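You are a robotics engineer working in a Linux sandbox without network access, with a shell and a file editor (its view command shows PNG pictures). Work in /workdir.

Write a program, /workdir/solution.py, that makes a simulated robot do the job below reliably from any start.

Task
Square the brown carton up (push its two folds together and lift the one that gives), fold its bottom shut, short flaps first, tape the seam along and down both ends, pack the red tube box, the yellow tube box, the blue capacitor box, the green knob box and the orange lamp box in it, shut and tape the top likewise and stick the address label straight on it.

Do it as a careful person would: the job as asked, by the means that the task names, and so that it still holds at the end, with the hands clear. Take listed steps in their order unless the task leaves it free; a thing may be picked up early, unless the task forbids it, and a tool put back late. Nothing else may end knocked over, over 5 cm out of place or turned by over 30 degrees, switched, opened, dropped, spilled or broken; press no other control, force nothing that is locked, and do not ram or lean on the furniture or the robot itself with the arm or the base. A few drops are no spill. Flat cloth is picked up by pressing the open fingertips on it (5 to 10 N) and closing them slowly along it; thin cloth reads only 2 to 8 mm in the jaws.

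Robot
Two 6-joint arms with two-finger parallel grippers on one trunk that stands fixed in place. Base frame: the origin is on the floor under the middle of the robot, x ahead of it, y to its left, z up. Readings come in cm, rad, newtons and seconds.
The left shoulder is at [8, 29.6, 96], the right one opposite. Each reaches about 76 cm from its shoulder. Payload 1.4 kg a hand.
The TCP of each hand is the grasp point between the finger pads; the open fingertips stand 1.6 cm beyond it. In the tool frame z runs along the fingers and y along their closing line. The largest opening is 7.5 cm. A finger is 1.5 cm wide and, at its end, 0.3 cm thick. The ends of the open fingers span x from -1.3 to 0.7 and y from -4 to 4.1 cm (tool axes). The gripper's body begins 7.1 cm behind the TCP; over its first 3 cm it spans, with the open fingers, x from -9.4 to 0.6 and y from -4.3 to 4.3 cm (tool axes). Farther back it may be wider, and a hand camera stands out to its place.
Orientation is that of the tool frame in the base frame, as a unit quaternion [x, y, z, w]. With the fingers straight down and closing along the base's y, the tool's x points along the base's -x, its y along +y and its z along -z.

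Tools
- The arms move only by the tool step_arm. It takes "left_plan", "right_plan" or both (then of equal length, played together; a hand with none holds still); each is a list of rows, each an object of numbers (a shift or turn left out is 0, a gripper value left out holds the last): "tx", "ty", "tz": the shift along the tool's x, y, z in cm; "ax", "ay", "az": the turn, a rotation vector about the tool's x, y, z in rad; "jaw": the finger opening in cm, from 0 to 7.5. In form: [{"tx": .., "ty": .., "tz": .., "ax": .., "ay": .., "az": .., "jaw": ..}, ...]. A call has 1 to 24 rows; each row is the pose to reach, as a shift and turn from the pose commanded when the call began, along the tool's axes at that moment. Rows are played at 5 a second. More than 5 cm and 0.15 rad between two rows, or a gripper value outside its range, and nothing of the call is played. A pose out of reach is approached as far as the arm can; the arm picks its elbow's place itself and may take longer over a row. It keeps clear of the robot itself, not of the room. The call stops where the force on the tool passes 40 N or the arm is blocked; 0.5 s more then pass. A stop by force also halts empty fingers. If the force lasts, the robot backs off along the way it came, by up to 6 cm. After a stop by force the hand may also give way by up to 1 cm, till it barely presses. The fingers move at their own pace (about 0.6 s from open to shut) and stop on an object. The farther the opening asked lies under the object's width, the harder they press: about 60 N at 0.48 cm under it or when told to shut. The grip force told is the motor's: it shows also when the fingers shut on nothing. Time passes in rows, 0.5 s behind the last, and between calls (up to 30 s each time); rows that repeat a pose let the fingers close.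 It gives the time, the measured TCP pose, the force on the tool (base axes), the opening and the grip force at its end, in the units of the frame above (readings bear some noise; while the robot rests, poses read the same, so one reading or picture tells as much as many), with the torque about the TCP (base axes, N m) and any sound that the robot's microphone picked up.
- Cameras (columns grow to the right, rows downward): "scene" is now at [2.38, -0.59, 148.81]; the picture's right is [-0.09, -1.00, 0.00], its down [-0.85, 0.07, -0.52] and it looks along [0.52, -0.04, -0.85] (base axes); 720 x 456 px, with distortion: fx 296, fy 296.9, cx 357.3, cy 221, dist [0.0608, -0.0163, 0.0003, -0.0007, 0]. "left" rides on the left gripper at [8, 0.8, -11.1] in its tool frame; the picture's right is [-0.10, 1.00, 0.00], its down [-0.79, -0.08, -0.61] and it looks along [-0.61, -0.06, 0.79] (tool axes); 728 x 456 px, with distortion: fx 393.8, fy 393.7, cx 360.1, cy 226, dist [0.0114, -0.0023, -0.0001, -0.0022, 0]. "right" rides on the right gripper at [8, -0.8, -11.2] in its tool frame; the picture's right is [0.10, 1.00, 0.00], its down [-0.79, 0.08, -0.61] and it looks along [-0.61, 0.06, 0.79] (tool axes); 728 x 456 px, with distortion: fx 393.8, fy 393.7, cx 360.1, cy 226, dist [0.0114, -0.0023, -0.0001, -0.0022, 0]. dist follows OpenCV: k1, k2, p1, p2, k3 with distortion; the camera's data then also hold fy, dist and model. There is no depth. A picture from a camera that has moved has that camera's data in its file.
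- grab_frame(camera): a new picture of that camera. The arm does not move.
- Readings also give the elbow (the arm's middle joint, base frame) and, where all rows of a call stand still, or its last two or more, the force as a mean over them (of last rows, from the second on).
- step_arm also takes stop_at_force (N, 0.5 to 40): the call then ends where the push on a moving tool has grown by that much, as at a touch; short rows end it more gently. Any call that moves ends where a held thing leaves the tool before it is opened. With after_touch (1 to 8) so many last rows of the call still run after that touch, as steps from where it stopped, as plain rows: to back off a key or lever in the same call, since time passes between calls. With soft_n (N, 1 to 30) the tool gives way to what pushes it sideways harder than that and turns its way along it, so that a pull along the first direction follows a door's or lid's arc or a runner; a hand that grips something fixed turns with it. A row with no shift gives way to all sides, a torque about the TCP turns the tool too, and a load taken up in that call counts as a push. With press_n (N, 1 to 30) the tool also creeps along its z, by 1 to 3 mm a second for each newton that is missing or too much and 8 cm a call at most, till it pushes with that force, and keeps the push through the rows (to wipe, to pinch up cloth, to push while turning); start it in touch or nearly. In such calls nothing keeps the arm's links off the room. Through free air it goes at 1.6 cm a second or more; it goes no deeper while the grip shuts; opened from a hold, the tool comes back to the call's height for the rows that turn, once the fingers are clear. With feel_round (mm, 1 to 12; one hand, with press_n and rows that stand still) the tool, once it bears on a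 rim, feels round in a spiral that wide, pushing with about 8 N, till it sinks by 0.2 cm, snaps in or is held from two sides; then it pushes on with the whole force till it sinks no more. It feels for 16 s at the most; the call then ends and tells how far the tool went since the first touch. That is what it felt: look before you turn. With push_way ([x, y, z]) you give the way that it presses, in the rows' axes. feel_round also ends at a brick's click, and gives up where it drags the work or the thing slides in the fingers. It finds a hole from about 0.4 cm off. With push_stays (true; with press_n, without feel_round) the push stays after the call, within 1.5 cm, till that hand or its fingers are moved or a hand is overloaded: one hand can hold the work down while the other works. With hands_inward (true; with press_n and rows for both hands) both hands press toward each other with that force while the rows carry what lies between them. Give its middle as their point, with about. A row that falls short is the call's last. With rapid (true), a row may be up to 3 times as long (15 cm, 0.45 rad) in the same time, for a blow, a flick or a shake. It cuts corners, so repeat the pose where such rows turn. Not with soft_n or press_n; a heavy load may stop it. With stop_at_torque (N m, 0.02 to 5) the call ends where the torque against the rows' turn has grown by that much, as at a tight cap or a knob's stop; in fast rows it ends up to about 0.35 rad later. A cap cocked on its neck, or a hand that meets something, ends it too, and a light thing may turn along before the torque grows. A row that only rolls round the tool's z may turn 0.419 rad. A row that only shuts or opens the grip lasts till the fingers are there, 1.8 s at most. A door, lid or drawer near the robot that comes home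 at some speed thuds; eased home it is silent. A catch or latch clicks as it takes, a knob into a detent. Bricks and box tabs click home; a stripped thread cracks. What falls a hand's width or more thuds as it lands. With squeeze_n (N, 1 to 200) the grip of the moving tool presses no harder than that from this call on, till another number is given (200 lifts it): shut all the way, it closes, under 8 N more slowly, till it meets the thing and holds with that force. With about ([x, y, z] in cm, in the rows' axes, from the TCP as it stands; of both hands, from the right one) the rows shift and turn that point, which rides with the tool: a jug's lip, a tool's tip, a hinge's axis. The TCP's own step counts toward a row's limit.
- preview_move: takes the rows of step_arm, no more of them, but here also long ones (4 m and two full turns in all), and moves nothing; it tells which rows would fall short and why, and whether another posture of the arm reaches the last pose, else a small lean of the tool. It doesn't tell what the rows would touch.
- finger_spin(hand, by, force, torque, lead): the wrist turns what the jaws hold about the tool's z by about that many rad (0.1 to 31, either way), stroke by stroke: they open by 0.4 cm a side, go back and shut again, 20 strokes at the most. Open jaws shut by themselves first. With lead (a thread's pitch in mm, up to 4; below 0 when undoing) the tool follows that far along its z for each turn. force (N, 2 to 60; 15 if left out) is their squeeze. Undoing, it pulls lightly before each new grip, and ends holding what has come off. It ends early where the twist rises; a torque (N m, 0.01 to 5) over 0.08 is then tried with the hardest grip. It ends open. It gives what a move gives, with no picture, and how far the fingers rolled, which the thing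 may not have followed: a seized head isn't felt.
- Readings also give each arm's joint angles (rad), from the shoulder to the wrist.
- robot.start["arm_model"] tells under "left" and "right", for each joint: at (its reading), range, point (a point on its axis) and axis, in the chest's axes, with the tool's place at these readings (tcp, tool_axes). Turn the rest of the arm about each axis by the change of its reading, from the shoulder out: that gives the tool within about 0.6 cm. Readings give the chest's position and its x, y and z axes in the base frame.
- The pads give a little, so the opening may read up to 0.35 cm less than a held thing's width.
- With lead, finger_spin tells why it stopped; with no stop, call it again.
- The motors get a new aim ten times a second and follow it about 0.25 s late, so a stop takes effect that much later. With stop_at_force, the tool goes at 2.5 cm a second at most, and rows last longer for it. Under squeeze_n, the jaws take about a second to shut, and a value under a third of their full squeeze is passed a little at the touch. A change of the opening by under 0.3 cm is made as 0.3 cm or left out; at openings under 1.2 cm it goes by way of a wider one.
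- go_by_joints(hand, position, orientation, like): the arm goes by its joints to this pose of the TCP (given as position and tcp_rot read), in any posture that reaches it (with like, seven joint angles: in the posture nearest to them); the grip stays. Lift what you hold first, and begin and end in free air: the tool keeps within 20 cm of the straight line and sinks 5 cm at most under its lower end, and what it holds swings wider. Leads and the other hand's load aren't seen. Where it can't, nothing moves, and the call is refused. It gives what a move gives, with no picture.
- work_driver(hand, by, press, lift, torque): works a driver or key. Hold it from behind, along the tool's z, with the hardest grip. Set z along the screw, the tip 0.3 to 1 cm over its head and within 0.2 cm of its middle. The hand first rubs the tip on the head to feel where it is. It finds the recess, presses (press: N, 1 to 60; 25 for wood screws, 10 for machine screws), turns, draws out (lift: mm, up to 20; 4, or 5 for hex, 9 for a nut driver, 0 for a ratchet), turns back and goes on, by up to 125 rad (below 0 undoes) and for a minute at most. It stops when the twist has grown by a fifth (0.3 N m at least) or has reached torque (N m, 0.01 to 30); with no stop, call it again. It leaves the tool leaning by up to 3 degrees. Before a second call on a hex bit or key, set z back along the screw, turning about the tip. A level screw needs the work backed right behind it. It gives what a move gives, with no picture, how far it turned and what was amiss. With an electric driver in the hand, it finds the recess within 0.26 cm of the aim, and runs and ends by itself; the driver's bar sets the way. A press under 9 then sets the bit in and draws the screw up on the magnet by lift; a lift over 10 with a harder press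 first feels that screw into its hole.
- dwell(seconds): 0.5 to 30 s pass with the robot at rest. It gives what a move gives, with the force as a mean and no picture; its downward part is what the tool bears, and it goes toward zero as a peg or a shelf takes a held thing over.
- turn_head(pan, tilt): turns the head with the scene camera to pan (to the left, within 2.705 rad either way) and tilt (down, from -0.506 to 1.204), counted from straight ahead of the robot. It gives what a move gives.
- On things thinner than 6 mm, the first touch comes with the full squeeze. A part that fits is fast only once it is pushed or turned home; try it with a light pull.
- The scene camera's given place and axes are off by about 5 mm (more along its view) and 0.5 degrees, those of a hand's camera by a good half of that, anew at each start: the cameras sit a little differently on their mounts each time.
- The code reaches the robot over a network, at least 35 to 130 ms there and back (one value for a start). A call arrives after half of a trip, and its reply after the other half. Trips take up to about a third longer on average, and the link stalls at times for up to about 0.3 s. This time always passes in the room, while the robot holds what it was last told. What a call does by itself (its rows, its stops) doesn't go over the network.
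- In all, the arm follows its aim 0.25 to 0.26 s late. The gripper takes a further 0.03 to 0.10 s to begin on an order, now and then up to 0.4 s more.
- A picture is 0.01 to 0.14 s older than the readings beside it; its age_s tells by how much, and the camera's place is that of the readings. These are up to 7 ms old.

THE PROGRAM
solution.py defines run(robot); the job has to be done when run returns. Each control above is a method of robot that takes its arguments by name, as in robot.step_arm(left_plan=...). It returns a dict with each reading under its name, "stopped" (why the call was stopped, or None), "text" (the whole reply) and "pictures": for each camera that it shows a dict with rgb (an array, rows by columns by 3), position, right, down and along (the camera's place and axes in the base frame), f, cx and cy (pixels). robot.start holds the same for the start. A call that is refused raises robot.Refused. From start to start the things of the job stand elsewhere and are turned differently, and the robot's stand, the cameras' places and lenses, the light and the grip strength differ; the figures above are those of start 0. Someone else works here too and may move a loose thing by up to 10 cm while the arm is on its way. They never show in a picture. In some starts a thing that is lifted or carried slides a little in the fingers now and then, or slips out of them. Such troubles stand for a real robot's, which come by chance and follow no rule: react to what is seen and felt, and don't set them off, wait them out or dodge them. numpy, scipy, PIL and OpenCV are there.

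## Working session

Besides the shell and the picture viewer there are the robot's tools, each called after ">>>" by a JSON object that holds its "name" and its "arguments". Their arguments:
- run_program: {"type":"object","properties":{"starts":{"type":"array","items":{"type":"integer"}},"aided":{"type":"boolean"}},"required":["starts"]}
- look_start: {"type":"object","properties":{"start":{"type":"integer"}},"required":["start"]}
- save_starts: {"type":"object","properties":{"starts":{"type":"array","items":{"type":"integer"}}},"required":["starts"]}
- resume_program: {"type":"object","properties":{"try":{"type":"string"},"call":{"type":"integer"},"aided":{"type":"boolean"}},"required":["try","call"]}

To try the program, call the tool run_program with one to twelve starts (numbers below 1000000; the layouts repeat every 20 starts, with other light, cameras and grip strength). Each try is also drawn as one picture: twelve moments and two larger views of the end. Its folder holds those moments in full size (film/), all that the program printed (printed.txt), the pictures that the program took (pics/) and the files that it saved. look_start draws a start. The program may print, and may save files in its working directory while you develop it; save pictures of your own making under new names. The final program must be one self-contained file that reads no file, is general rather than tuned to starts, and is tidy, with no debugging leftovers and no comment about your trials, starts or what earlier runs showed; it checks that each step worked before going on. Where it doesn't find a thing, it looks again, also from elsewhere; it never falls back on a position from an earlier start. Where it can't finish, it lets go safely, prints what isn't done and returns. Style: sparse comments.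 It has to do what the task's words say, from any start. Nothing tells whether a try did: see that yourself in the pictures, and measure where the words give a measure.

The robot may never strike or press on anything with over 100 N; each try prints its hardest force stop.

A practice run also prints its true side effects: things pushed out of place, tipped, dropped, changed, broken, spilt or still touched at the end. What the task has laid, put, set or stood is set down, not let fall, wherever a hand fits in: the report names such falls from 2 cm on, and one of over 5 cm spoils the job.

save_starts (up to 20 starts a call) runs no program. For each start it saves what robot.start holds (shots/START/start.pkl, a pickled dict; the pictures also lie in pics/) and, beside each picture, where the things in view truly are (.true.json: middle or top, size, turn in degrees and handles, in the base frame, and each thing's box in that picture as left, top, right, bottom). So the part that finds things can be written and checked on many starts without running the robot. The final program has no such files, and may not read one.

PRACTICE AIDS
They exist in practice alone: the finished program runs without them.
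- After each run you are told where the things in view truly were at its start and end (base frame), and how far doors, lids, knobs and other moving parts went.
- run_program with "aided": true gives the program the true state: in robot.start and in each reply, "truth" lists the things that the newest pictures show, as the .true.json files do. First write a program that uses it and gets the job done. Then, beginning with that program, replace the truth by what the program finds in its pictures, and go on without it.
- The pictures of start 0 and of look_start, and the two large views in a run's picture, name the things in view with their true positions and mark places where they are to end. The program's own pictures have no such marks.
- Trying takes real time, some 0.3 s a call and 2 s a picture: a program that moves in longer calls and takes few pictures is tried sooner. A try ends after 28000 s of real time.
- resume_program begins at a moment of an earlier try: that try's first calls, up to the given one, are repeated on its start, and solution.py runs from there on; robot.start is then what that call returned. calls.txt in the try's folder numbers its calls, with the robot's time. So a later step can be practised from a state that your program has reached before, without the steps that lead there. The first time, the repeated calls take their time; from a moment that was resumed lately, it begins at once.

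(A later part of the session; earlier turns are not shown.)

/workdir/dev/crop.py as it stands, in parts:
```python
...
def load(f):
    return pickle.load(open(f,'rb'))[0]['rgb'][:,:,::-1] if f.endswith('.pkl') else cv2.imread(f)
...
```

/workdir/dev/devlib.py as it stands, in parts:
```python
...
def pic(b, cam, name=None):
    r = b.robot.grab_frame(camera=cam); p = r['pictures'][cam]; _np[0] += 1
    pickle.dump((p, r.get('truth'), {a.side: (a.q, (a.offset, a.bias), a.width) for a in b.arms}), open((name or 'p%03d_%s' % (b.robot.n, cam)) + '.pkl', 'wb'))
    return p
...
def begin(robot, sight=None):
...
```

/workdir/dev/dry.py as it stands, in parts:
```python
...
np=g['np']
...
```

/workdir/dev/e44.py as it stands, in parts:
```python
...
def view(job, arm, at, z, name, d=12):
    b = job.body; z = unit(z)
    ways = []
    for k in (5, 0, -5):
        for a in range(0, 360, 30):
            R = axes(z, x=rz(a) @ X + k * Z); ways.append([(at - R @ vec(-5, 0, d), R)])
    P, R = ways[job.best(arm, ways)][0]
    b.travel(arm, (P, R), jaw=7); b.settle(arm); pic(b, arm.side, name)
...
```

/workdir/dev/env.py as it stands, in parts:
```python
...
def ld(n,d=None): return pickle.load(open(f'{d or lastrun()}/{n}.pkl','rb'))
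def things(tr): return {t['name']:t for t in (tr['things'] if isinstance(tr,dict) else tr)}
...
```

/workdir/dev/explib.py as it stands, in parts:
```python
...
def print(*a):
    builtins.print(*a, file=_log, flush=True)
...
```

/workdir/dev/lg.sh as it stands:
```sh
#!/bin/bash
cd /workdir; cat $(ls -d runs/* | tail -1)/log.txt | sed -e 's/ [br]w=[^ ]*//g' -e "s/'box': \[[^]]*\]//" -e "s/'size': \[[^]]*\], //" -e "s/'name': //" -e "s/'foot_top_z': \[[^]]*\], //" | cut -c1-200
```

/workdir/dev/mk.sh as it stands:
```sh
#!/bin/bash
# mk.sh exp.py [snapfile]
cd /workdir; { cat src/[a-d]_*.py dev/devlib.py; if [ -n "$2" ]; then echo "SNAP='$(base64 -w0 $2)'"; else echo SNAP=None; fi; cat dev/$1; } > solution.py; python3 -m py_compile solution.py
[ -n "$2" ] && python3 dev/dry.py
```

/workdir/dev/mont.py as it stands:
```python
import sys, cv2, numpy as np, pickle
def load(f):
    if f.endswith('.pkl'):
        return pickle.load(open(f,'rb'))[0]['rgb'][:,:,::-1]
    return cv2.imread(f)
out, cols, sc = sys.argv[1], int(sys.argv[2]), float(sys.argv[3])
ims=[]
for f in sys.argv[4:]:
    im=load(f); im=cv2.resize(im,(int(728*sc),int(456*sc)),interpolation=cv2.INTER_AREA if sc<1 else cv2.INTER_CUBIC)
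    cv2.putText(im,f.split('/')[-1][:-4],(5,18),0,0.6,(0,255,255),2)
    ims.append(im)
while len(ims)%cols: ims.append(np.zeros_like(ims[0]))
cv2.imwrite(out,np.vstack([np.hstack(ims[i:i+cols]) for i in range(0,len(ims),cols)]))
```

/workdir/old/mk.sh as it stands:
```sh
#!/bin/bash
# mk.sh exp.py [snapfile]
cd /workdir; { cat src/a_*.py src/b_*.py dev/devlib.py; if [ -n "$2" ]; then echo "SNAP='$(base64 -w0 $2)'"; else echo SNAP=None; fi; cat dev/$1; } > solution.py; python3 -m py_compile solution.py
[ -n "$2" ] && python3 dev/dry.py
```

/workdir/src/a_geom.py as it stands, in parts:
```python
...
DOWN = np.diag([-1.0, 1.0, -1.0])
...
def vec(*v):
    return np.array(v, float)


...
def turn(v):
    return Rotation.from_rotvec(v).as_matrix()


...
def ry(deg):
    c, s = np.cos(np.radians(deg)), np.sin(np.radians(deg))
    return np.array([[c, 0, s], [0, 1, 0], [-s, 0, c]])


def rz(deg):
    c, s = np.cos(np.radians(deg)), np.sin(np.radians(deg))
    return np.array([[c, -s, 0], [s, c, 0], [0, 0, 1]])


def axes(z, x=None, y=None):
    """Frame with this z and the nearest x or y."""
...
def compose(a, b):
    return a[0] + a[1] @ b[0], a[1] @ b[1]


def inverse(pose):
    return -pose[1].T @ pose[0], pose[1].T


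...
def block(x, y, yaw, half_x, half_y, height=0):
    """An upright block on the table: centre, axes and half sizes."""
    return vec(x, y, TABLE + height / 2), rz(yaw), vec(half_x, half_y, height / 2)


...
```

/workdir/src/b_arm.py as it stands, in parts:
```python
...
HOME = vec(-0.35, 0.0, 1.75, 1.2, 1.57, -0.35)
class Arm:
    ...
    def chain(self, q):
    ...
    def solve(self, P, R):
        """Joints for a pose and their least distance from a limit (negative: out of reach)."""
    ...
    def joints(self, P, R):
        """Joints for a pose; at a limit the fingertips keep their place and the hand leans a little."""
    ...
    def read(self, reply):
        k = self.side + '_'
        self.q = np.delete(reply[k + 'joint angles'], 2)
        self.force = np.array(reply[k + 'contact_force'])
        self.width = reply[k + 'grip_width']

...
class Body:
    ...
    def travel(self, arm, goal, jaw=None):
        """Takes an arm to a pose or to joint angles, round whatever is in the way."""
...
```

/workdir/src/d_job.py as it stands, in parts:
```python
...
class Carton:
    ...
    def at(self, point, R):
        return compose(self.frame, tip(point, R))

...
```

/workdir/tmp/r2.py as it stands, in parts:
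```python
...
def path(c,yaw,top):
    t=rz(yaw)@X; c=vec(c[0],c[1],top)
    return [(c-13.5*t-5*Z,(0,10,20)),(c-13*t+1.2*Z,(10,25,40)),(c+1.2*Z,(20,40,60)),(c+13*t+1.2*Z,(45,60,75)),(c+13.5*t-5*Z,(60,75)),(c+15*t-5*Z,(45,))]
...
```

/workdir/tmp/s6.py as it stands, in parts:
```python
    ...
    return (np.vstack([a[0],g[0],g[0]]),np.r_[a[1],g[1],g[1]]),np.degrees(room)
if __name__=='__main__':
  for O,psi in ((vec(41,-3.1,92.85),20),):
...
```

View /workdir/tmp/m.png

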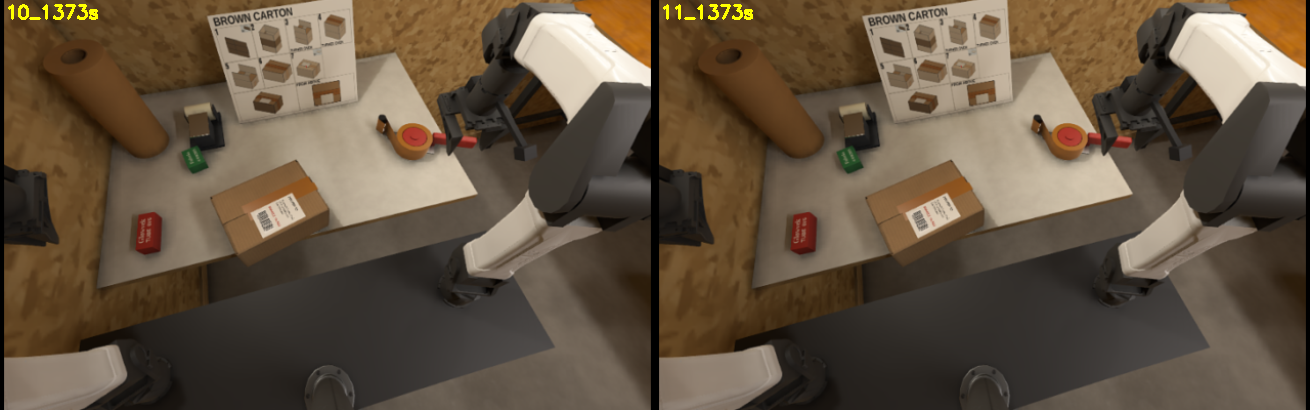

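```bash
cd /workdir; sed -i 's/^HOME = .*/HOME = vec(0, -0.6, 1.9, 0.6, 1.57, 0)/' src/b_arm.py
cat > dev/e45.py <<'E'
CAL = [[0.15, -0.38, 2.71, -0.28, 1.71, -1.86], [0.73, -0.15, 1.56, 1.25, 2.34, -1.25], [0.35, -0.1, 1.6, 1.35, 1.57, 0.2],
       [-0.38, -0.57, 2.45, 0.78, 0.35, 1.18], [-0.05, 0.26, 1.39, 1.02, 0.67, 1.64], [-0.45, -0.7, 2.21, 1.26, 0.35, 1.28]]
def down(arm, at, yaw):
    Q = rz(yaw) @ ry(20) @ DOWN
    return arm.joints(at + Q @ vec(3, 0, -16), Q)
def run(robot):
    job, b, L, R = begin(robot)
    b.room.update(far=block(98, 0, 0, 50, 80, 31), low=block(50, 0, 0, 50, 80, 12), wall=block(0, 94, 0, 100, 50, 90))
    robot.turn_head(pan=0, tilt=0.98)
    if ROOM:
        for k, (p, t) in enumerate(((0, 0.1), (1.3, 0.2), (-1.3, 0.2), (2.5, 0.3))):
            robot.turn_head(pan=p, tilt=t); pic(b, 'scene', 'room%d' % k)
        robot.turn_head(pan=0, tilt=0.98)
    for a in (L, R): b.travel(a, HOME, jaw=0)
    pic(b, 'scene', 's0')
    for a in (L, R):
        for k, q in enumerate(CAL):
            b.travel(a, np.array(q)); pic(b, a.side, 'c%s%d' % (a.side[0], k))
        b.travel(a, down(a, vec(38, 22 if a is L else -38, 78), a.sign * 15), jaw=7); pic(b, a.side, 'd' + a.side[0])
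        b.travel(a, HOME)
    pic(b, 'scene', 's1')
ROOM = True
E
bash dev/mk.sh e45.py; python3 dev/dry.py
```

```text
IK left down:888 return arm.joints(at + Q @ vec(3, 0, -16), Q) -15 q4 [41. 21. 94.]
IK right down:888 return arm.joints(at + Q @ vec(3, 0, -16), Q) -10 q4 [ 41. -37.  94.]
NEAR -8.9 far left run:902 b.travel(a, down(a, vec(38, 22 if a is L else -38,
NEAR -6.4 far left run:903 b.travel(a, HOME)
NEAR -8.3 far right run:902 b.travel(a, down(a, vec(38, 22 if a is L else -38,
NEAR -6.1 far right run:903 b.travel(a, HOME)
rows 631 1 s
```

```bash
cd /workdir; python3 - <<'E'
s=open('dev/e45.py').read()
s=s.replace("Q = rz(yaw) @ ry(20) @ DOWN","Q = rz(yaw) @ ry(-5) @ DOWN").replace("vec(3, 0, -16)","vec(4, 0, -14)")
open('dev/e45.py','w').write(s)
E
bash dev/mk.sh e45.py; python3 dev/dry.py
```

```text
rows 541 1 s
```

>>> {"name": "run_program", "arguments": {"starts": [8], "aided": true}}

```text
start 8: the program ran to its end; ended at 148 s after 62 calls; force stops 0; side effects: none; picture: runs/059_start8/film.png
truly, at the start (base frame, cm): brown carton middle [27.7, -4.7, 74.2], turned -96.0 degrees; red tube box middle [19.4, 22.0, 76.0], turned -164.0 degrees; brown carton inside top [23.3, -4.2, 82.8], turned -96.0 degrees; yellow tube box middle [40.4, 16.0, 76.0], turned -150.0 degrees; blue capacitor box middle [47.4, -2.1, 75.5], turned 1.0 degrees; green knob box middle [40.2, 27.1, 75.6], turned -119.0 degrees; orange lamp box middle [22.1, -46.2, 75.5], turned -176.0 degrees; address label middle [52.5, 18.1, 81.5], turned -98.0 degrees; brown carton back wall middle [25.9, -21.6, 75.2], turned to 178.0 degrees (shut 90.0, open 0.0); brown carton back top flap middle [35.3, -22.6, 75.2], turned to 0.0 degrees (shut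 90.0, open 0.0); brown carton front top flap middle [37.0, -5.7, 74.2], turned to 0.0 degrees (shut 90.0, open 0.0); brown carton left wall middle [28.1, -1.2, 74.9], turned to 2.0 degrees (shut 90.0, open 0.0); brown carton left top flap middle [37.0, -2.1, 74.9], turned to 0.0 degrees (shut 90.0, open 0.0); brown carton left bottom flap middle [19.1, -0.3, 74.9], turned to 0.0 degrees (shut 90.0, open 0.0); brown carton back bottom flap middle [16.6, -20.6, 75.2], turned to 0.0 degrees (shut 90.0, open 0.0); brown carton front bottom flap middle [18.4, -3.7, 74.2], turned to 0.0 degrees (shut 90.0, open 0.0)
truly, at the end (base frame, cm): brown carton middle [27.7, -4.7, 74.2], turned -96.0 degrees; red tube box middle [19.4, 22.0, 76.0], turned -164.0 degrees; brown carton inside top [23.3, -4.2, 82.8], turned -96.0 degrees; yellow tube box middle [40.4, 16.0, 76.0], turned -150.0 degrees; blue capacitor box middle [47.4, -2.1, 75.5], turned 1.0 degrees; green knob box middle [40.2, 27.1, 75.6], turned -119.0 degrees; orange lamp box middle [22.1, -46.2, 75.5], turned -176.0 degrees; address label middle [52.5, 18.1, 81.5], turned -98.0 degrees; roll of packing paper middle [54.0, 33.8, 89.0], turned -90.0 degrees; brown carton back top flap middle [35.3, -22.6, 75.2], turned to 0.0 degrees (shut 90.0, open 0.0)
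truly, parts that move: brown carton back wall turns from 90 (shut) to 0 (open) degrees: 178 at the start, 178 to 178 on the way, 178 at the end; brown carton back top flap turns from 90 (shut) to 0 (open) degrees: 0 at the start, 0 to 0 on the way, 0 at the end; brown carton front top flap turns from 90 (shut) to 0 (open) degrees: 0 at the start, 0 to 0 on the way, 0 at the end; brown carton left wall turns from 90 (shut) to 0 (open) degrees: 2 at the start, 2 to 2 on the way, 2 at the end; brown carton left top flap turns from 90 (shut) to 0 (open) degrees: 0 at the start, 0 to 0 on the way, 0 at the end; brown carton left bottom flap turns from 90 (shut) to 0 (open) degrees: 0 at the start, 0 to 0 on the way, 0 at the end; brown carton back bottom flap turns from 90 (shut) to 0 (open) degrees: 0 at the start, 0 to 0 on the way, 0 at the end; brown carton front bottom flap turns from 90 (shut) to 0 (open) degrees: 0 at the start, 0 to 0 on the way, 0 at the end
```

```bash
cd /workdir; bash dev/lg.sh; d=$(ls -d runs/* | tail -1); python3 dev/mont.py tmp/m.png 4 0.55 $d/room?.pkl $d/s?.pkl $d/c[lr]?.pkl $d/d[lr].pkl
```

```text
(no output)
```

View /workdir/tmp/m.png

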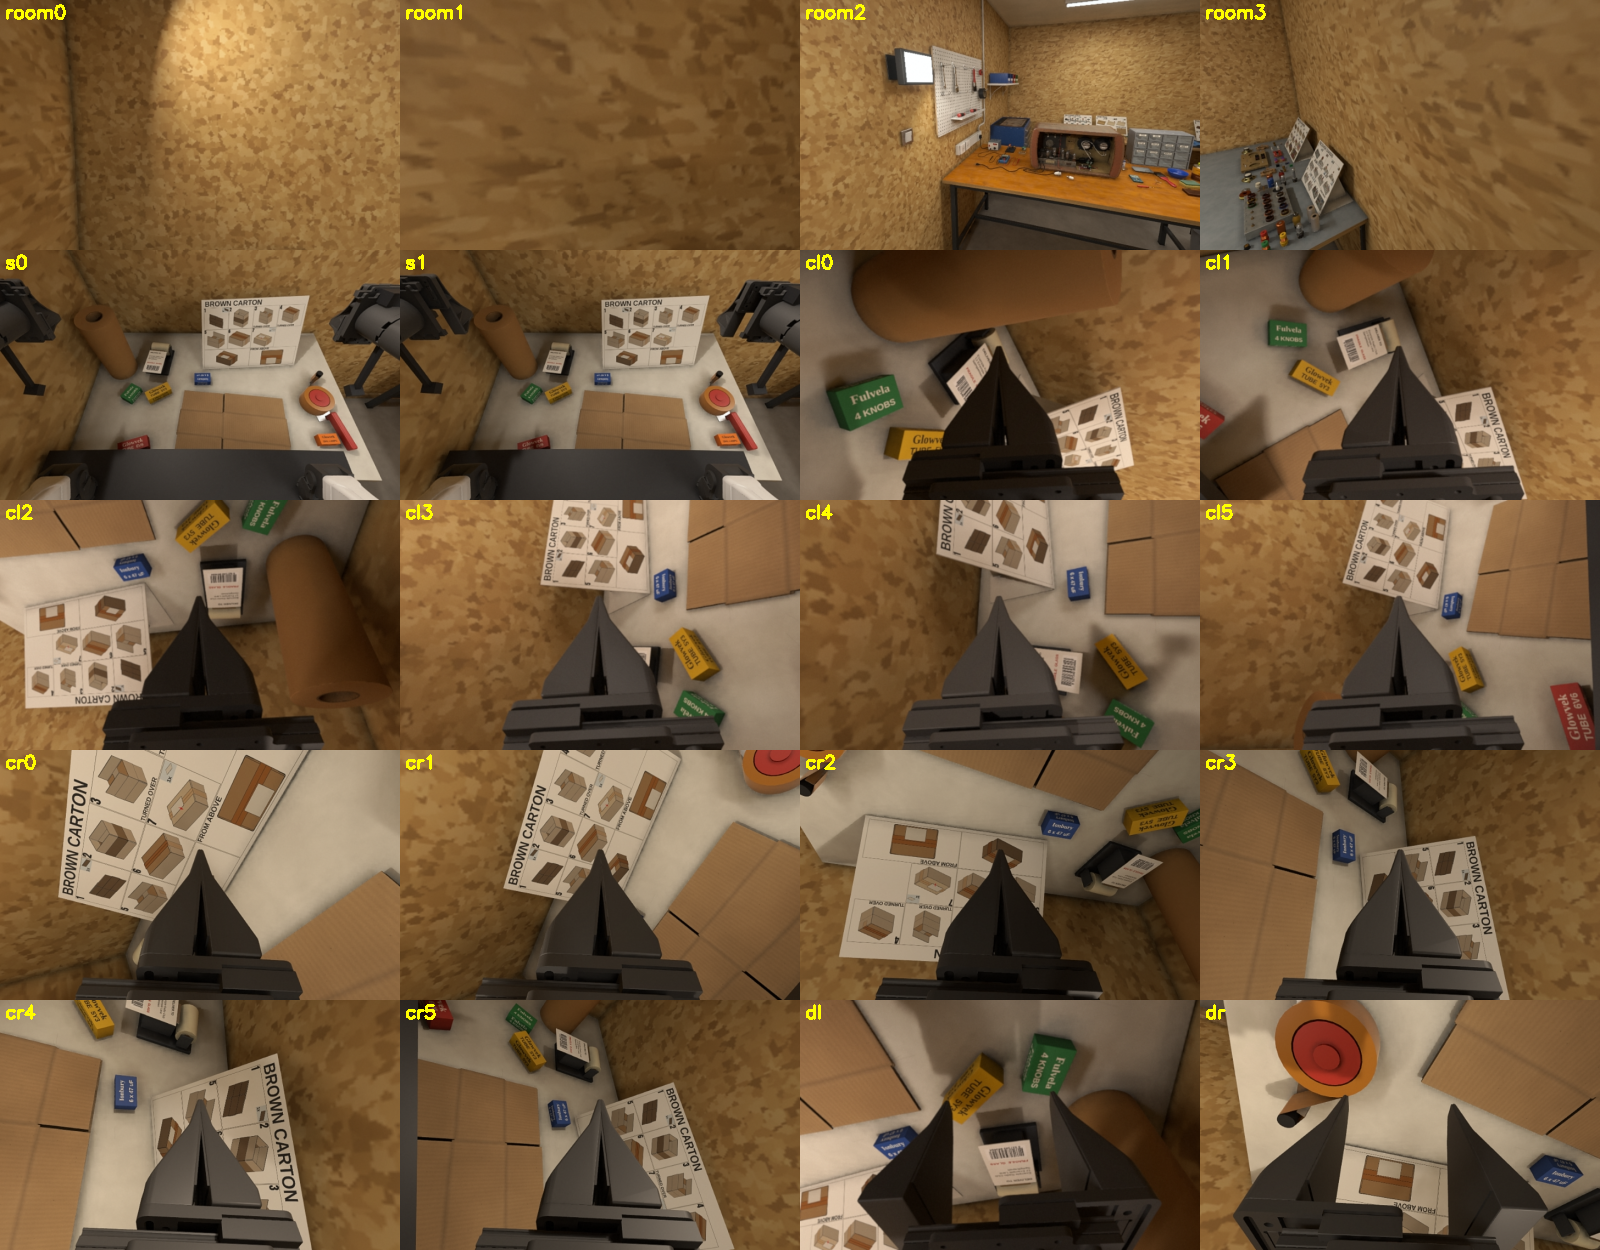

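```bash
cd /workdir; cat > src/c_sight.py <<'E'


# ---------------------------------------------------------------- sight

CALIBRATION_POSES = np.array([[0.15, -0.38, 2.71, -0.28, 1.71, -1.86], [0.73, -0.15, 1.56, 1.25, 2.34, -1.25],
                              [0.35, -0.1, 1.6, 1.35, 1.57, 0.2], [-0.38, -0.57, 2.45, 0.78, 0.35, 1.18],
                              [-0.05, 0.26, 1.39, 1.02, 0.67, 1.64], [-0.45, -0.7, 2.21, 1.26, 0.35, 1.28]])


class View:
    """A picture, whose camera's place follows the calibration."""

    def __init__(self, picture, arm, skew):
        self.rgb, self.arm, self.skew = picture['rgb'], arm, skew
        self.lens = np.array([[picture['f'], 0, picture['cx']], [0, picture['fy'], picture['cy']], [0, 0, 1]])
        self.dist = np.array(picture['dist'], float)
        U, _, V = np.linalg.svd(np.column_stack([picture['right'], picture['down'], picture['along']]))
        self.mount = np.array(picture['position']), U @ V
        if arm:
            self.q = arm.q
            self.mount = compose(inverse(arm.chain(arm.q)[:2]), self.mount)

    @property
    def pose(self):
        pose = compose(self.mount, (self.skew[:3], turn(self.skew[3:])))
        return compose(self.arm.pose(self.q), pose) if self.arm else pose

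    def rays(self, pixels):
        """Unit rays in the camera's own axes."""
        flat = cv2.undistortPoints(np.reshape(pixels, (-1, 1, 2)).astype(float), self.lens, self.dist)[:, 0]
        rays = np.c_[flat, np.ones(len(flat))]
        return rays / np.linalg.norm(rays, axis=1, keepdims=True)

    def pixels(self, points):
        P, R = self.pose
        x, y, z = np.moveaxis((points - P) @ R, -1, 0)
        x, y = np.clip(x / np.maximum(z, 0.1), -2, 2), np.clip(y / np.maximum(z, 0.1), -2, 2)
        k1, k2, p1, p2, k3 = self.dist
        r = x * x + y * y
        s = np.minimum(r, 3)
        gain = 1 + s * (k1 + s * (k2 + s * k3))
        u, v = x * gain + 2 * p1 * x * y + p2 * (r + 2 * x * x), y * gain + 2 * p2 * x * y + p1 * (r + 2 * y * y)
        return np.stack([u, v], -1) * self.lens.diagonal()[:2] + self.lens[:2, 2]

    def features(self):
        grey = cv2.cvtColor(self.rgb, cv2.COLOR_RGB2GRAY)
        keys, marks = cv2.SIFT_create(1500, contrastThreshold=0.015, enable_precise_upscale=True).detectAndCompute(grey, None)
        return self.rays([k.pt for k in keys]), np.sqrt(marks / marks.sum(1, keepdims=True))


def match(views):
    """Rays that two views have in common: the views' numbers and the rays in each."""
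    found, rows = [view.features() for view in views], []
    for i, (rays, marks) in enumerate(found):
        for j, (other_rays, other_marks) in enumerate(found[:i]):
            likeness = marks @ other_marks.T
            second, first = np.sqrt(np.maximum(2 - 2 * np.sort(likeness, 1)[:, -2:].T, 0))
            best = likeness.argmax(1)
            good = np.flatnonzero((first < 0.75 * second) & (likeness.argmax(0)[best] == np.arange(len(best))))
            a, b = rays[good], other_rays[best[good]]
            far = np.linalg.norm(a - b, axis=1) > 0.03
            rows += [np.r_[i, j, u, v] for u, v in zip(a[far], b[far])]
    rows = np.array(rows)
    return rows[:, 0].astype(int), rows[:, 1].astype(int), rows[:, 2:5], rows[:, 5:]


def adjust(views, arms, skews):
    """Finds the joints' offsets and the cameras' skews at which matching rays meet; gives the number that do."""
    i, j, a, b = match(views)
    parts = [part for arm in arms for part in (arm.offset, arm.bias)] + list(skews)
    spread = np.r_[np.tile(np.r_[np.radians([0.4, 0.4, 0.4, 3, 3, 3]), [0.8] * 3], 2),
                   np.tile([0.2] * 3 + [0.004] * 3, 2), [0.4] * 3 + [0.008] * 3]

    def misses(w):
        for part, values in zip(parts, np.split(w * spread, np.cumsum([len(p) for p in parts]))):
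            part[:] = values
        places, frames = map(np.array, zip(*(view.pose for view in views)))
        u, v = np.einsum('nij,nj->ni', frames[i], a), np.einsum('nij,nj->ni', frames[j], b)
        m, n = np.cross(places[i] - places[j], u), np.cross(places[i] - places[j], v)
        return (m * v).sum(1) / np.sqrt((m * m + n * n).sum(1))
    w = np.zeros(len(spread))
    pair = i * len(views) + j
    for scale in np.repeat([0.05, 0.02, 0.01, 0.005, 0.003, 0.002], 3):
        miss = misses(w)
        slopes = np.column_stack([(misses(w + 1e-3 * e) - miss) / 1e-3 for e in np.eye(len(w))])
        weight = 1 / (1 + (miss / scale) ** 2) ** 2
        weight = weight / (1 + np.bincount(pair, weight)[pair] / 10) / min(scale, 0.01) ** 2
        w = w - np.linalg.solve(slopes.T * weight @ slopes + np.eye(len(w)), slopes.T * weight @ miss + w)
    return i, j, a, b, misses(w)
E
sed -i 's#\[ab\]_\*#[abc]_*#' dev/env.py
cat >> dev/env.py <<'E'
SK={k:np.zeros(6) for k in ('left','right','scene')}
def mkview(d,side):
    A={'left':L,'right':R}.get(side)
    if A: A.q=d[2][side][0]
    return View(d[0],A,SK[side])
def calviews(run):
    return [mkview(ld('s0',run),'scene')]+[mkview(ld('c%s%d'%(s[0],k),run),s) for s in ('left','right') for k in range(6)]
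def tri(views,i,j,a,b):
    P,F=map(np.array,zip(*(v.pose for v in views))); u,v=np.einsum('nij,nj->ni',F[i],a),np.einsum('nij,nj->ni',F[j],b)
    n=np.cross(u,v); t=(np.cross(P[j]-P[i],v)*n).sum(1)/(n*n).sum(1); return P[i]+t[:,None]*u,np.linalg.norm(n,axis=1)
E
cat > tmp/c1.py <<'E'
exec(open('dev/env.py').read())
import time
run='runs/059_start8'; V=calviews(run); t=time.time()
i,j,a,b,m=adjust(V,(L,R),SK.values()); print(time.time()-t,len(m),(abs(m)<.003).sum(),np.median(abs(m[abs(m)<.01])))
N=np.zeros((13,13),int); np.add.at(N,(i,j),abs(m)<.003); np.add.at(N,(j,i),1); print(N)
for A in (L,R): print(np.degrees(A.offset),A.bias)
for k,v in SK.items(): print(k,v[:3],np.degrees(v[3:]))
P,s=tri(V,i,j,a,b); ok=(abs(m)<.003)&(s>.25)
T=things(ld('s0',run)[1]); c=np.array(T['address label']['centre']); k=ok&(np.abs(P-c).max(1)<3.5); print(k.sum(),np.percentile(P[k,2],[10,25,50,75,90]))
print(np.histogram(P[ok,2],np.arange(72,84,.5)))
E
python3 tmp/c1.py
```

```text
2.795025110244751 10257 8401 0.0010168142565919675
[[  0  40 149 163 200  92 238  68 152  94 130  77 178]
 [ 28   0 146  95 125 102 101  44  65   6  42  17  45]
 [135 118   0 173 294 240 267  82 139  12 156  73 161]
 [144  67 152   0 335 136 257  78  99  56  68  60  93]
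 [181 106 266 309   0 178 437  88 186  43 198  86 198]
 [ 77  90 218  23 104   0 182  58  62  23  88  35  97]
 [218  85 257 234 423 155   0  92 186  44 191  68 202]
 [ 59  28  69  58  76  42  74   0 188  75 137  95 125]
 [137  50 124  81 174  50 170 121   0 103 239 189 272]
 [ 61   0   2   4  10   3  23   2  80   0 151  39 150]
 [116  33 141  59 186  71 174 112 218  40   0 119 345]
 [ 65  11  57  43  69  14  55  68 170   9  81   0 140]
 [170  33 143  79 186  63 192 114 255  35 323 128   0]]
[-0.15  0.76  1.01 -2.36 -2.41  0.35] [-0.87  0.81  1.27]
[-0.12  0.94  0.82  0.13  1.39  1.57] [-0.26  0.39  0.81]
left [ 0.14 -0.21 -0.11] [-0.3  -0.1  -0.14]
right [0.07 0.05 0.02] [ 0.27 -0.09 -0.08]
scene [0.3  0.05 0.59] [-0.55  0.05  0.17]
42 [80.43 80.51 81.   81.63 81.91]
(array([  1,   4,   2,   9,  16,  13,  18,  42,  45,  69, 128,  97,  99,  22,   8,   6,  18,  31,  21,  42,  31,  20,  19]), array([72. , 72.5, 73. , 73.5, 74. , 74.5, 75. , 75.5, 76. , 76.5, 77. , 77.5, 78. , 78.5, 79. , 79.5, 80. , 80.5, 81. , 81.5, 82. , 82.5, 83. , 83.5]))
```

```bash
cd /workdir; sed -i 's/^ROOM = True/ROOM = False/' dev/e45.py; bash dev/mk.sh e45.py
```

```text
(no output)
```

>>> {"name": "run_program", "arguments": {"starts": [10,7,15,19], "aided": true}}

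```text
start 10: the program ran to its end; ended at 133 s after 52 calls; force stops 0; side effects: none; picture: runs/060_start10/film.png
truly, at the start (base frame, cm): brown carton middle [49.0, -0.7, 74.2], turned -90.0 degrees; red tube box middle [36.5, 17.1, 76.0], turned -71.0 degrees; brown carton inside top [44.5, -0.7, 82.8], turned -90.0 degrees; yellow tube box middle [49.8, 18.7, 76.0], turned -156.0 degrees; blue capacitor box middle [56.7, 34.2, 75.5], turned 75.0 degrees; green knob box middle [59.4, 24.4, 75.6], turned -100.0 degrees; orange lamp box middle [38.5, -36.7, 75.5], turned -170.0 degrees; address label middle [68.5, 20.8, 81.5], turned -90.0 degrees; brown carton back bottom flap middle [39.6, -17.7, 75.2], turned to 0.0 degrees (shut 90.0, open 0.0); brown carton front bottom flap middle [39.6, -0.7, 74.2], turned to 0.0 degrees (shut 90.0, open 0.0); brown carton left bottom flap middle [40.0, 2.8, 74.9], turned to 0.0 degrees (shut 90.0, open 0.0); brown carton back wall middle [49.0, -17.7, 75.2], turned to 178.0 degrees (shut 90.0, open 0.0); brown carton left wall middle [49.0, 2.8, 74.9], turned to 2.0 degrees (shut 90.0, open 0.0); brown carton back top flap middle [58.4, -17.7, 75.2], turned to 0.0 degrees (shut 90.0, open 0.0); brown carton left top flap middle [58.0, 2.8, 74.9], turned to 0.0 degrees (shut 90.0, open 0.0); brown carton front top flap middle [58.4, -0.7, 74.2], turned to 0.0 degrees (shut 90.0, open 0.0)
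truly, at the end (base frame, cm): brown carton middle [49.0, -0.7, 74.2], turned -90.0 degrees; red tube box middle [36.5, 17.1, 76.0], turned -71.0 degrees; brown carton inside top [44.5, -0.7, 82.8], turned -90.0 degrees; yellow tube box middle [49.8, 18.7, 76.0], turned -156.0 degrees; blue capacitor box middle [56.7, 34.2, 75.5], turned 75.0 degrees; green knob box middle [59.4, 24.4, 75.6], turned -100.0 degrees; orange lamp box middle [38.5, -36.7, 75.5], turned -170.0 degrees; address label middle [68.5, 20.8, 81.5], turned -90.0 degrees
truly, parts that move: brown carton back bottom flap turns from 90 (shut) to 0 (open) degrees: 0 at the start, 0 to 0 on the way, 0 at the end; brown carton front bottom flap turns from 90 (shut) to 0 (open) degrees: 0 at the start, 0 to 0 on the way, 0 at the end; brown carton left bottom flap turns from 90 (shut) to 0 (open) degrees: 0 at the start, 0 to 0 on the way, 0 at the end; brown carton back wall turns from 90 (shut) to 0 (open) degrees: 178 at the start, 178 to 178 on the way, 178 at the end; brown carton left wall turns from 90 (shut) to 0 (open) degrees: 2 at the start, 2 to 2 on the way, 2 at the end; brown carton back top flap turns from 90 (shut) to 0 (open) degrees: 0 at the start, 0 to 0 on the way, 0 at the end; brown carton left top flap turns from 90 (shut) to 0 (open) degrees: 0 at the start, 0 to 0 on the way, 0 at the end; brown carton front top flap turns from 90 (shut) to 0 (open) degrees: 0 at the start, 0 to 0 on the way, 0 at the end

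start 7: the program ran to its end; ended at 135 s after 52 calls; force stops 0; side effects: none; picture: runs/060_start7/film.png
truly, at the start (base frame, cm): brown carton middle [39.8, -6.1, 74.2], turned -4.0 degrees; red tube box middle [52.2, 20.2, 76.0], turned -85.0 degrees; brown carton inside top [39.5, -10.6, 82.8], turned -4.0 degrees; yellow tube box middle [39.6, 21.1, 76.0], turned -142.0 degrees; blue capacitor box middle [51.1, 12.8, 75.5], turned -87.0 degrees; green knob box middle [36.3, 35.8, 75.6], turned 76.0 degrees; orange lamp box middle [40.0, -27.8, 75.5], turned 156.0 degrees; address label middle [62.3, 16.4, 81.5], turned -95.0 degrees; brown carton left bottom flap middle [35.6, -14.8, 74.9], turned to 0.0 degrees (shut 90.0, open 0.0); brown carton left wall middle [36.3, -5.9, 74.9], turned to 2.0 degrees (shut 90.0, open 0.0); brown carton front bottom flap middle [39.1, -15.5, 74.2], turned to 0.0 degrees (shut 90.0, open 0.0); brown carton left top flap middle [37.0, 3.1, 74.9], turned to 0.0 degrees (shut 90.0, open 0.0); brown carton front top flap middle [40.5, 3.2, 74.2], turned to 0.0 degrees (shut 90.0, open 0.0); brown carton back bottom flap middle [56.0, -16.8, 75.2], turned to 0.0 degrees (shut 90.0, open 0.0); brown carton back wall middle [56.8, -7.4, 75.2], turned to 178.0 degrees (shut 90.0, open 0.0); brown carton back top flap middle [57.5, 1.9, 75.2], turned to 0.0 degrees (shut 90.0, open 0.0)
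truly, at the end (base frame, cm): brown carton middle [39.8, -6.1, 74.2], turned -4.0 degrees; red tube box middle [52.2, 20.2, 76.0], turned -85.0 degrees; brown carton inside top [39.5, -10.6, 82.8], turned -4.0 degrees; yellow tube box middle [39.6, 21.1, 76.0], turned -142.0 degrees; blue capacitor box middle [51.1, 12.8, 75.5], turned -87.0 degrees; green knob box middle [36.3, 35.8, 75.6], turned 76.0 degrees; orange lamp box middle [40.0, -27.8, 75.5], turned 156.0 degrees; address label middle [62.3, 16.4, 81.5], turned -95.0 degrees
truly, parts that move: brown carton left bottom flap turns from 90 (shut) to 0 (open) degrees: 0 at the start, 0 to 0 on the way, 0 at the end; brown carton left wall turns from 90 (shut) to 0 (open) degrees: 2 at the start, 2 to 2 on the way, 2 at the end; brown carton front bottom flap turns from 90 (shut) to 0 (open) degrees: 0 at the start, 0 to 0 on the way, 0 at the end; brown carton left top flap turns from 90 (shut) to 0 (open) degrees: 0 at the start, 0 to 0 on the way, 0 at the end; brown carton front top flap turns from 90 (shut) to 0 (open) degrees: 0 at the start, 0 to 0 on the way, 0 at the end; brown carton back bottom flap turns from 90 (shut) to 0 (open) degrees: 0 at the start, 0 to 0 on the way, 0 at the end; brown carton back wall turns from 90 (shut) to 0 (open) degrees: 178 at the start, 178 to 178 on the way, 178 at the end; brown carton back top flap turns from 90 (shut) to 0 (open) degrees: 0 at the start, 0 to 0 on the way, 0 at the end

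start 15: the program ran to its end; ended at 139 s after 53 calls; force stops 0; side effects: none; picture: runs/060_start15/film.png
truly, at the start (base frame, cm): brown carton middle [31.9, -5.7, 74.2], turned -96.0 degrees; red tube box middle [28.7, 11.5, 76.0], turned 86.0 degrees; brown carton inside top [27.4, -5.2, 82.8], turned -96.0 degrees; yellow tube box middle [24.4, 23.5, 76.0], turned -107.0 degrees; blue capacitor box middle [51.3, -7.0, 75.5], turned 157.0 degrees; green knob box middle [41.8, 19.9, 75.6], turned -126.0 degrees; orange lamp box middle [26.5, -46.9, 75.5], turned -166.0 degrees; address label middle [53.4, 13.5, 81.5], turned -76.0 degrees; brown carton left wall middle [32.2, -2.2, 74.9], turned to 2.0 degrees (shut 90.0, open 0.0); brown carton back wall middle [30.1, -22.6, 75.2], turned to 178.0 degrees (shut 90.0, open 0.0); brown carton front top flap middle [41.2, -6.7, 74.2], turned to 0.0 degrees (shut 90.0, open 0.0); brown carton front bottom flap middle [22.5, -4.7, 74.2], turned to 0.0 degrees (shut 90.0, open 0.0); brown carton left top flap middle [41.2, -3.2, 74.9], turned to 0.0 degrees (shut 90.0, open 0.0); brown carton left bottom flap middle [23.3, -1.2, 74.9], turned to 0.0 degrees (shut 90.0, open 0.0); brown carton back top flap middle [39.4, -23.6, 75.2], turned to 0.0 degrees (shut 90.0, open 0.0); brown carton back bottom flap middle [20.7, -21.6, 75.2], turned to 0.0 degrees (shut 90.0, open 0.0)
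truly, at the end (base frame, cm): brown carton middle [31.9, -5.7, 74.2], turned -96.0 degrees; red tube box middle [28.7, 11.5, 76.0], turned 86.0 degrees; brown carton inside top [27.4, -5.2, 82.8], turned -96.0 degrees; yellow tube box middle [24.4, 23.5, 76.0], turned -107.0 degrees; blue capacitor box middle [51.3, -7.0, 75.5], turned 157.0 degrees; green knob box middle [41.8, 19.9, 75.6], turned -126.0 degrees; orange lamp box middle [26.5, -46.9, 75.5], turned -166.0 degrees; address label middle [53.4, 13.5, 81.5], turned -76.0 degrees; roll of packing paper middle [59.0, 33.8, 89.0], turned -90.0 degrees; brown carton back top flap middle [39.4, -23.6, 75.2], turned to 0.0 degrees (shut 90.0, open 0.0); brown carton back wall middle [30.1, -22.6, 75.2], turned to 178.0 degrees (shut 90.0, open 0.0)
truly, parts that move: brown carton left wall turns from 90 (shut) to 0 (open) degrees: 2 at the start, 2 to 2 on the way, 2 at the end; brown carton back wall turns from 90 (shut) to 0 (open) degrees: 178 at the start, 178 to 178 on the way, 178 at the end; brown carton front top flap turns from 90 (shut) to 0 (open) degrees: 0 at the start, 0 to 0 on the way, 0 at the end; brown carton front bottom flap turns from 90 (shut) to 0 (open) degrees: 0 at the start, 0 to 0 on the way, 0 at the end; brown carton left top flap turns from 90 (shut) to 0 (open) degrees: 0 at the start, 0 to 0 on the way, 0 at the end; brown carton left bottom flap turns from 90 (shut) to 0 (open) degrees: 0 at the start, 0 to 0 on the way, 0 at the end; brown carton back top flap turns from 90 (shut) to 0 (open) degrees: 0 at the start, 0 to 0 on the way, 0 at the end; brown carton back bottom flap turns from 90 (shut) to 0 (open) degrees: 0 at the start, 0 to 0 on the way, 0 at the end

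start 19: the program ran to its end; ended at 132 s after 51 calls; force stops 0; side effects: none; picture: runs/060_start19/film.png
truly, at the start (base frame, cm): brown carton middle [51.4, 0.6, 74.2], turned -106.0 degrees; red tube box middle [40.7, 24.1, 76.0], turned -102.0 degrees; brown carton inside top [47.1, 1.9, 82.8], turned -106.0 degrees; yellow tube box middle [42.7, 33.8, 76.0], turned 138.0 degrees; blue capacitor box middle [54.5, 23.5, 75.5], turned 2.0 degrees; green knob box middle [56.0, 37.4, 75.6], turned -30.0 degrees; orange lamp box middle [39.3, -36.2, 75.5], turned -174.0 degrees; address label middle [68.3, 29.6, 81.5], turned -89.0 degrees; red tape gun middle [53.4, -38.3, 76.9], turned 10.0 degrees; brown carton right bottom flap middle [37.1, -16.6, 74.5], turned to -0.0 degrees (shut 90.0, open 0.0); brown carton left bottom flap middle [43.7, 6.5, 74.9], turned to 0.0 degrees (shut 90.0, open 0.0); brown carton right wall middle [45.7, -19.1, 74.5], turned to 2.0 degrees (shut 90.0, open 0.0); brown carton front bottom flap middle [42.4, 3.2, 74.2], turned to 0.0 degrees (shut 90.0, open 0.0); brown carton back bottom flap middle [37.7, -13.1, 75.2], turned to 0.0 degrees (shut 90.0, open 0.0); brown carton back wall middle [46.7, -15.7, 75.2], turned to 178.0 degrees (shut 90.0, open 0.0); brown carton right top flap middle [54.4, -21.6, 74.5], turned to -0.0 degrees (shut 90.0, open 0.0)
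truly, at the end (base frame, cm): brown carton middle [51.4, 0.6, 74.2], turned -106.0 degrees; red tube box middle [40.7, 24.1, 76.0], turned -102.0 degrees; brown carton inside top [47.1, 1.9, 82.8], turned -106.0 degrees; yellow tube box middle [42.7, 33.8, 76.0], turned 138.0 degrees; blue capacitor box middle [54.5, 23.5, 75.5], turned 2.0 degrees; green knob box middle [56.0, 37.4, 75.6], turned -30.0 degrees; orange lamp box middle [39.3, -36.2, 75.5], turned -174.0 degrees; address label middle [68.3, 29.6, 81.5], turned -89.0 degrees
truly, parts that move: brown carton right bottom flap turns from 90 (shut) to 0 (open) degrees: -0 at the start, -0 to -0 on the way, -0 at the end; brown carton left bottom flap turns from 90 (shut) to 0 (open) degrees: 0 at the start, 0 to 0 on the way, 0 at the end; brown carton right wall turns from 90 (shut) to 0 (open) degrees: 2 at the start, 2 to 2 on the way, 2 at the end; brown carton front bottom flap turns from 90 (shut) to 0 (open) degrees: 0 at the start, 0 to 0 on the way, 0 at the end; brown carton back bottom flap turns from 90 (shut) to 0 (open) degrees: 0 at the start, 0 to 0 on the way, 0 at the end; brown carton back wall turns from 90 (shut) to 0 (open) degrees: 178 at the start, 178 to 178 on the way, 178 at the end; brown carton right top flap turns from 90 (shut) to 0 (open) degrees: -0 at the start, -0 to -0 on the way, -0 at the end; brown carton back top flap turns from 90 (shut) to 0 (open) degrees: 0 at the start, 0 to 0 on the way, 0 at the end
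```

```bash
cd /workdir
cat > tmp/c2.py <<'E'
exec(open('dev/env.py').read())
import os
RUNS=['runs/059_start8']+['runs/060_start%d'%s for s in (10,7,15,19)]
def gt(A,q):
    P,Q,pts,axs=A.chain(q)
    coms=[(1,(pts[1]+pts[2])/2,1.4),(2,(pts[2]+pts[3])/2,1.0),(3,(pts[3]+pts[4])/2,.45),(4,pts[5],.35),(5,P-11*Q[:,2]-2*Q[:,0],.75)]
    t=np.zeros(6)
    for k,c,m in coms:
        for i in range(k+1): t[i]+=np.dot(np.cross(c-pts[i],[0,0,-9.81*m]),axs[i])/100
    return t
def data(run):
    V=calviews(run)+[mkview(ld('dl',run),'left'),mkview(ld('dr',run),'right')]
    f='tmp/match_%s.pkl'%run.split('/')[1]
    if not os.path.exists(f): pickle.dump(match(V),open(f,'wb'))
    return V,pickle.load(open(f,'rb'))
def epi(poses,M):
    i,j,a,b=M; places,frames=map(np.array,zip(*poses))
    u,v=np.einsum('nij,nj->ni',frames[i],a),np.einsum('nij,nj->ni',frames[j],b)
    m,n=np.cross(places[i]-places[j],u),np.cross(places[i]-places[j],v)
    return (m*v).sum(1)/np.sqrt((m*m+n*n).sum(1))
def solve(f,n,M,scales=(.05,.02,.01,.005,.003,.002,.0015),cap=30):
    w=np.zeros(n); pair=M[0]*20+M[1]
    for s in np.repeat(scales,2):
        miss=f(w); J=np.column_stack([(f(w+1e-3*e)-miss)/1e-3 for e in np.eye(n)])
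        W=1/(1+(miss/s)**2)**2; W=W/(1+np.bincount(pair,W)[pair]/cap)/min(s,.005)**2
        w=w-np.linalg.solve(J.T*W@J+np.eye(n),J.T*W@miss+w)
    return w,f(w)
base=np.r_[np.radians([.4,.4,.4,3,3,3]),[.6]*3,[.2]*3,[.004]*3]
def poses(V,w,extra):
    out=[]
    for k,v in enumerate(V):
        if v.arm is None: s=w[30:36]*np.r_[[.4]*3,[.008]*3]; out.append(compose(v.mount,(s[:3],turn(s[3:])))); continue
        p=w[15*(v.arm is R):][:15]*base; P,Q=v.arm.chain(v.q+p[:6]+extra(k,v))[:2]
        out.append(compose((P+p[6:9],Q),compose(v.mount,(p[9:12],turn(p[12:])))))
    return out
if __name__=='__main__':
  for run in RUNS[:3]:
    V,M=data(run); sg=np.radians([.15,.2,.2,.7,.7,.7])
    ex=lambda w:(lambda k,v:w[36+6*(k-1):][:6]*sg)
    w,m=solve(lambda w:epi(poses(V,w,ex(w)),M),36+84,M)
    print(run,len(m),(abs(m)<.002).sum(),np.median(abs(m[abs(m)<.01])))
    for A in (L,R):
      p=w[15*(A is R):][:15]*base; print(' off',np.degrees(p[:6]),p[6:9])
      for k,v in enumerate(V):
        if v.arm is A: print('   ',np.degrees(ex(w)(k,v)),gt(A,v.q)[1:])
E
time python3 tmp/c2.py
```

```text
runs/059_start8 11104 9558 0.00033812117246622726
 off [-0.24  0.13  0.28 -1.37 -2.34  0.91] [-0.85  0.27  0.63]
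    [-0.   -0.04  0.04  0.33 -0.29  0.15] [ 2.53  5.59  1.21 -0.11  0.15]
    [ 0.01  0.1   0.05 -0.05  0.01 -0.03] [ 3.93  5.16  0.49 -0.36  0.11]
    [ 0.1  -0.03 -0.03  0.01  0.41 -0.62] [ 4.25  5.06  0.21  0.03 -0.01]
    [ 0.02  0.04  0.02 -0.15  0.01 -0.07] [ 0.76  5.48  0.41  0.39 -0.13]
    [ 0.03  0.06  0.01  0.06 -0.15  0.21] [ 7.66  5.51  0.51  0.39 -0.07]
    [-0.06 -0.01 -0.02 -0.32 -0.16  0.18] [-0.41  5.12  0.31  0.42 -0.11]
    [-0.13 -0.08  0.01  0.04  0.05  0.24] [ 6.06  4.86 -0.05 -0.01  0.  ]
 off [-0.18  0.32 -0.15  1.49  1.54  1.37] [-0.05  0.1   0.17]
    [-0.08  0.02 -0.04  0.32 -0.04  0.44] [ 2.53  5.59  1.2  -0.11  0.15]
    [ 0.06  0.1   0.05 -0.32  0.14 -0.36] [ 3.96  5.16  0.48 -0.36  0.11]
    [ 0.12 -0.03 -0.02  0.12  0.61 -0.6 ] [ 4.27  5.05  0.21  0.03 -0.01]
    [ 0.09  0.03  0.06  0.04 -0.09 -0.02] [ 0.79  5.46  0.39  0.4  -0.13]
    [-0.1  -0.11 -0.02  0.24 -0.02 -0.01] [ 7.7   5.51  0.5   0.39 -0.07]
    [-0.06 -0.03 -0.06 -0.05 -0.16  0.15] [-0.45  5.12  0.31  0.42 -0.11]
    [-0.06  0.1  -0.   -0.27 -0.35  0.46] [ 6.22  4.87 -0.04 -0.08  0.  ]
runs/060_start10 12642 10744 0.00033886369961826237
 off [ 0.33 -0.19 -0.11 -2.7   1.98 -0.95] [-1.3  -0.47  0.22]
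    [ 0.02 -0.03  0.05  0.21 -0.13  0.17] [ 2.56  5.59  1.21 -0.11  0.15]
    [-0.03 -0.02  0.    0.08 -0.03  0.19] [ 3.94  5.17  0.49 -0.36  0.11]
    [ 0.02 -0.04 -0.05 -0.21 -0.1  -0.29] [ 4.31  5.05  0.21  0.03 -0.01]
    [ 0.05  0.05 -0.02 -0.12  0.13 -0.14] [ 0.79  5.47  0.4   0.39 -0.13]
    [-0.02  0.07  0.05 -0.07  0.02  0.17] [ 7.73  5.51  0.5   0.39 -0.07]
    [ 0.01 -0.1  -0.04  0.15  0.16 -0.46] [-0.43  5.13  0.33  0.42 -0.11]
    [-0.    0.03 -0.01 -0.19  0.07  0.3 ] [ 6.09  4.86 -0.05 -0.01  0.  ]
 off [ 0.16 -0.06  0.01  1.96  0.75  5.41] [ 0.73 -0.38  0.03]
    [-0.04  0.02 -0.01  0.17 -0.05  0.38] [ 2.57  5.59  1.2  -0.11  0.15]
    [ 0.02 -0.01 -0.03 -0.06  0.01  0.07] [ 3.95  5.16  0.48 -0.36  0.11]
    [ 0.04 -0.08 -0.04 -0.04  0.27 -0.46] [ 4.32  5.05  0.21  0.03 -0.01]
    [ 0.05  0.06  0.08  0.04 -0.01 -0.09] [ 0.78  5.47  0.41  0.39 -0.13]
    [-0.02  0.   -0.03 -0.11  0.15  0.3 ] [ 7.65  5.51  0.5   0.39 -0.07]
    [-0.01  0.03  0.05  0.03 -0.03 -0.07] [-0.44  5.13  0.32  0.41 -0.11]
    [-0.01 -0.04 -0.02  0.08 -0.29  0.16] [ 6.22  4.87 -0.05 -0.08  0.  ]
runs/060_start7 11690 9852 0.00037155101153358287
 off [ 0.12 -0.03 -0.02 -3.3   0.6   1.42] [-1.47 -0.03 -0.01]
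    [ 0.01 -0.    0.1   0.2  -0.23  0.16] [ 2.58  5.57  1.21 -0.11  0.14]
    [ 0.01 -0.02 -0.03  0.17  0.01  0.14] [ 3.96  5.17  0.48 -0.36  0.11]
    [ 0.06 -0.06 -0.06 -0.16  0.18 -0.31] [ 4.27  5.05  0.22  0.03 -0.01]
    [ 0.1   0.14 -0.05 -0.25  0.08 -0.07] [ 0.8   5.47  0.4   0.39 -0.13]
    [-0.06  0.06  0.06 -0.02  0.01  0.14] [ 7.71  5.51  0.5   0.39 -0.07]
    [-0.02 -0.13 -0.07 -0.    0.01 -0.27] [-0.43  5.14  0.33  0.41 -0.11]
    [-0.09 -0.    0.05 -0.12 -0.03  0.3 ] [ 6.06  4.86 -0.05 -0.01  0.  ]
 off [-0.49  0.21 -0.16  2.29 -2.28 -1.98] [ 1.12 -0.05 -0.6 ]
    [-0.    0.1   0.02  0.31 -0.13  0.37] [ 2.55  5.57  1.21 -0.11  0.15]
    [ 0.06  0.08  0.04 -0.1  -0.06 -0.32] [ 3.95  5.17  0.48 -0.36  0.11]
    [ 0.04 -0.06 -0.03 -0.04  0.4  -0.51] [ 4.28  5.05  0.21  0.03 -0.01]
    [ 0.09  0.06 -0.01 -0.19 -0.04  0.1 ] [ 0.83  5.46  0.39  0.39 -0.13]
    [-0.15 -0.05  0.02  0.12  0.16 -0.01] [ 7.7   5.5   0.49  0.39 -0.07]
    [ 0.   -0.03 -0.02  0.11 -0.15 -0.07] [-0.45  5.12  0.31  0.42 -0.11]
    [-0.1  -0.04 -0.04 -0.08 -0.3   0.34] [ 6.27  4.88 -0.04 -0.08  0.  ]
real	0m16.463s
user	0m24.098s
sys	0m0.751s
```

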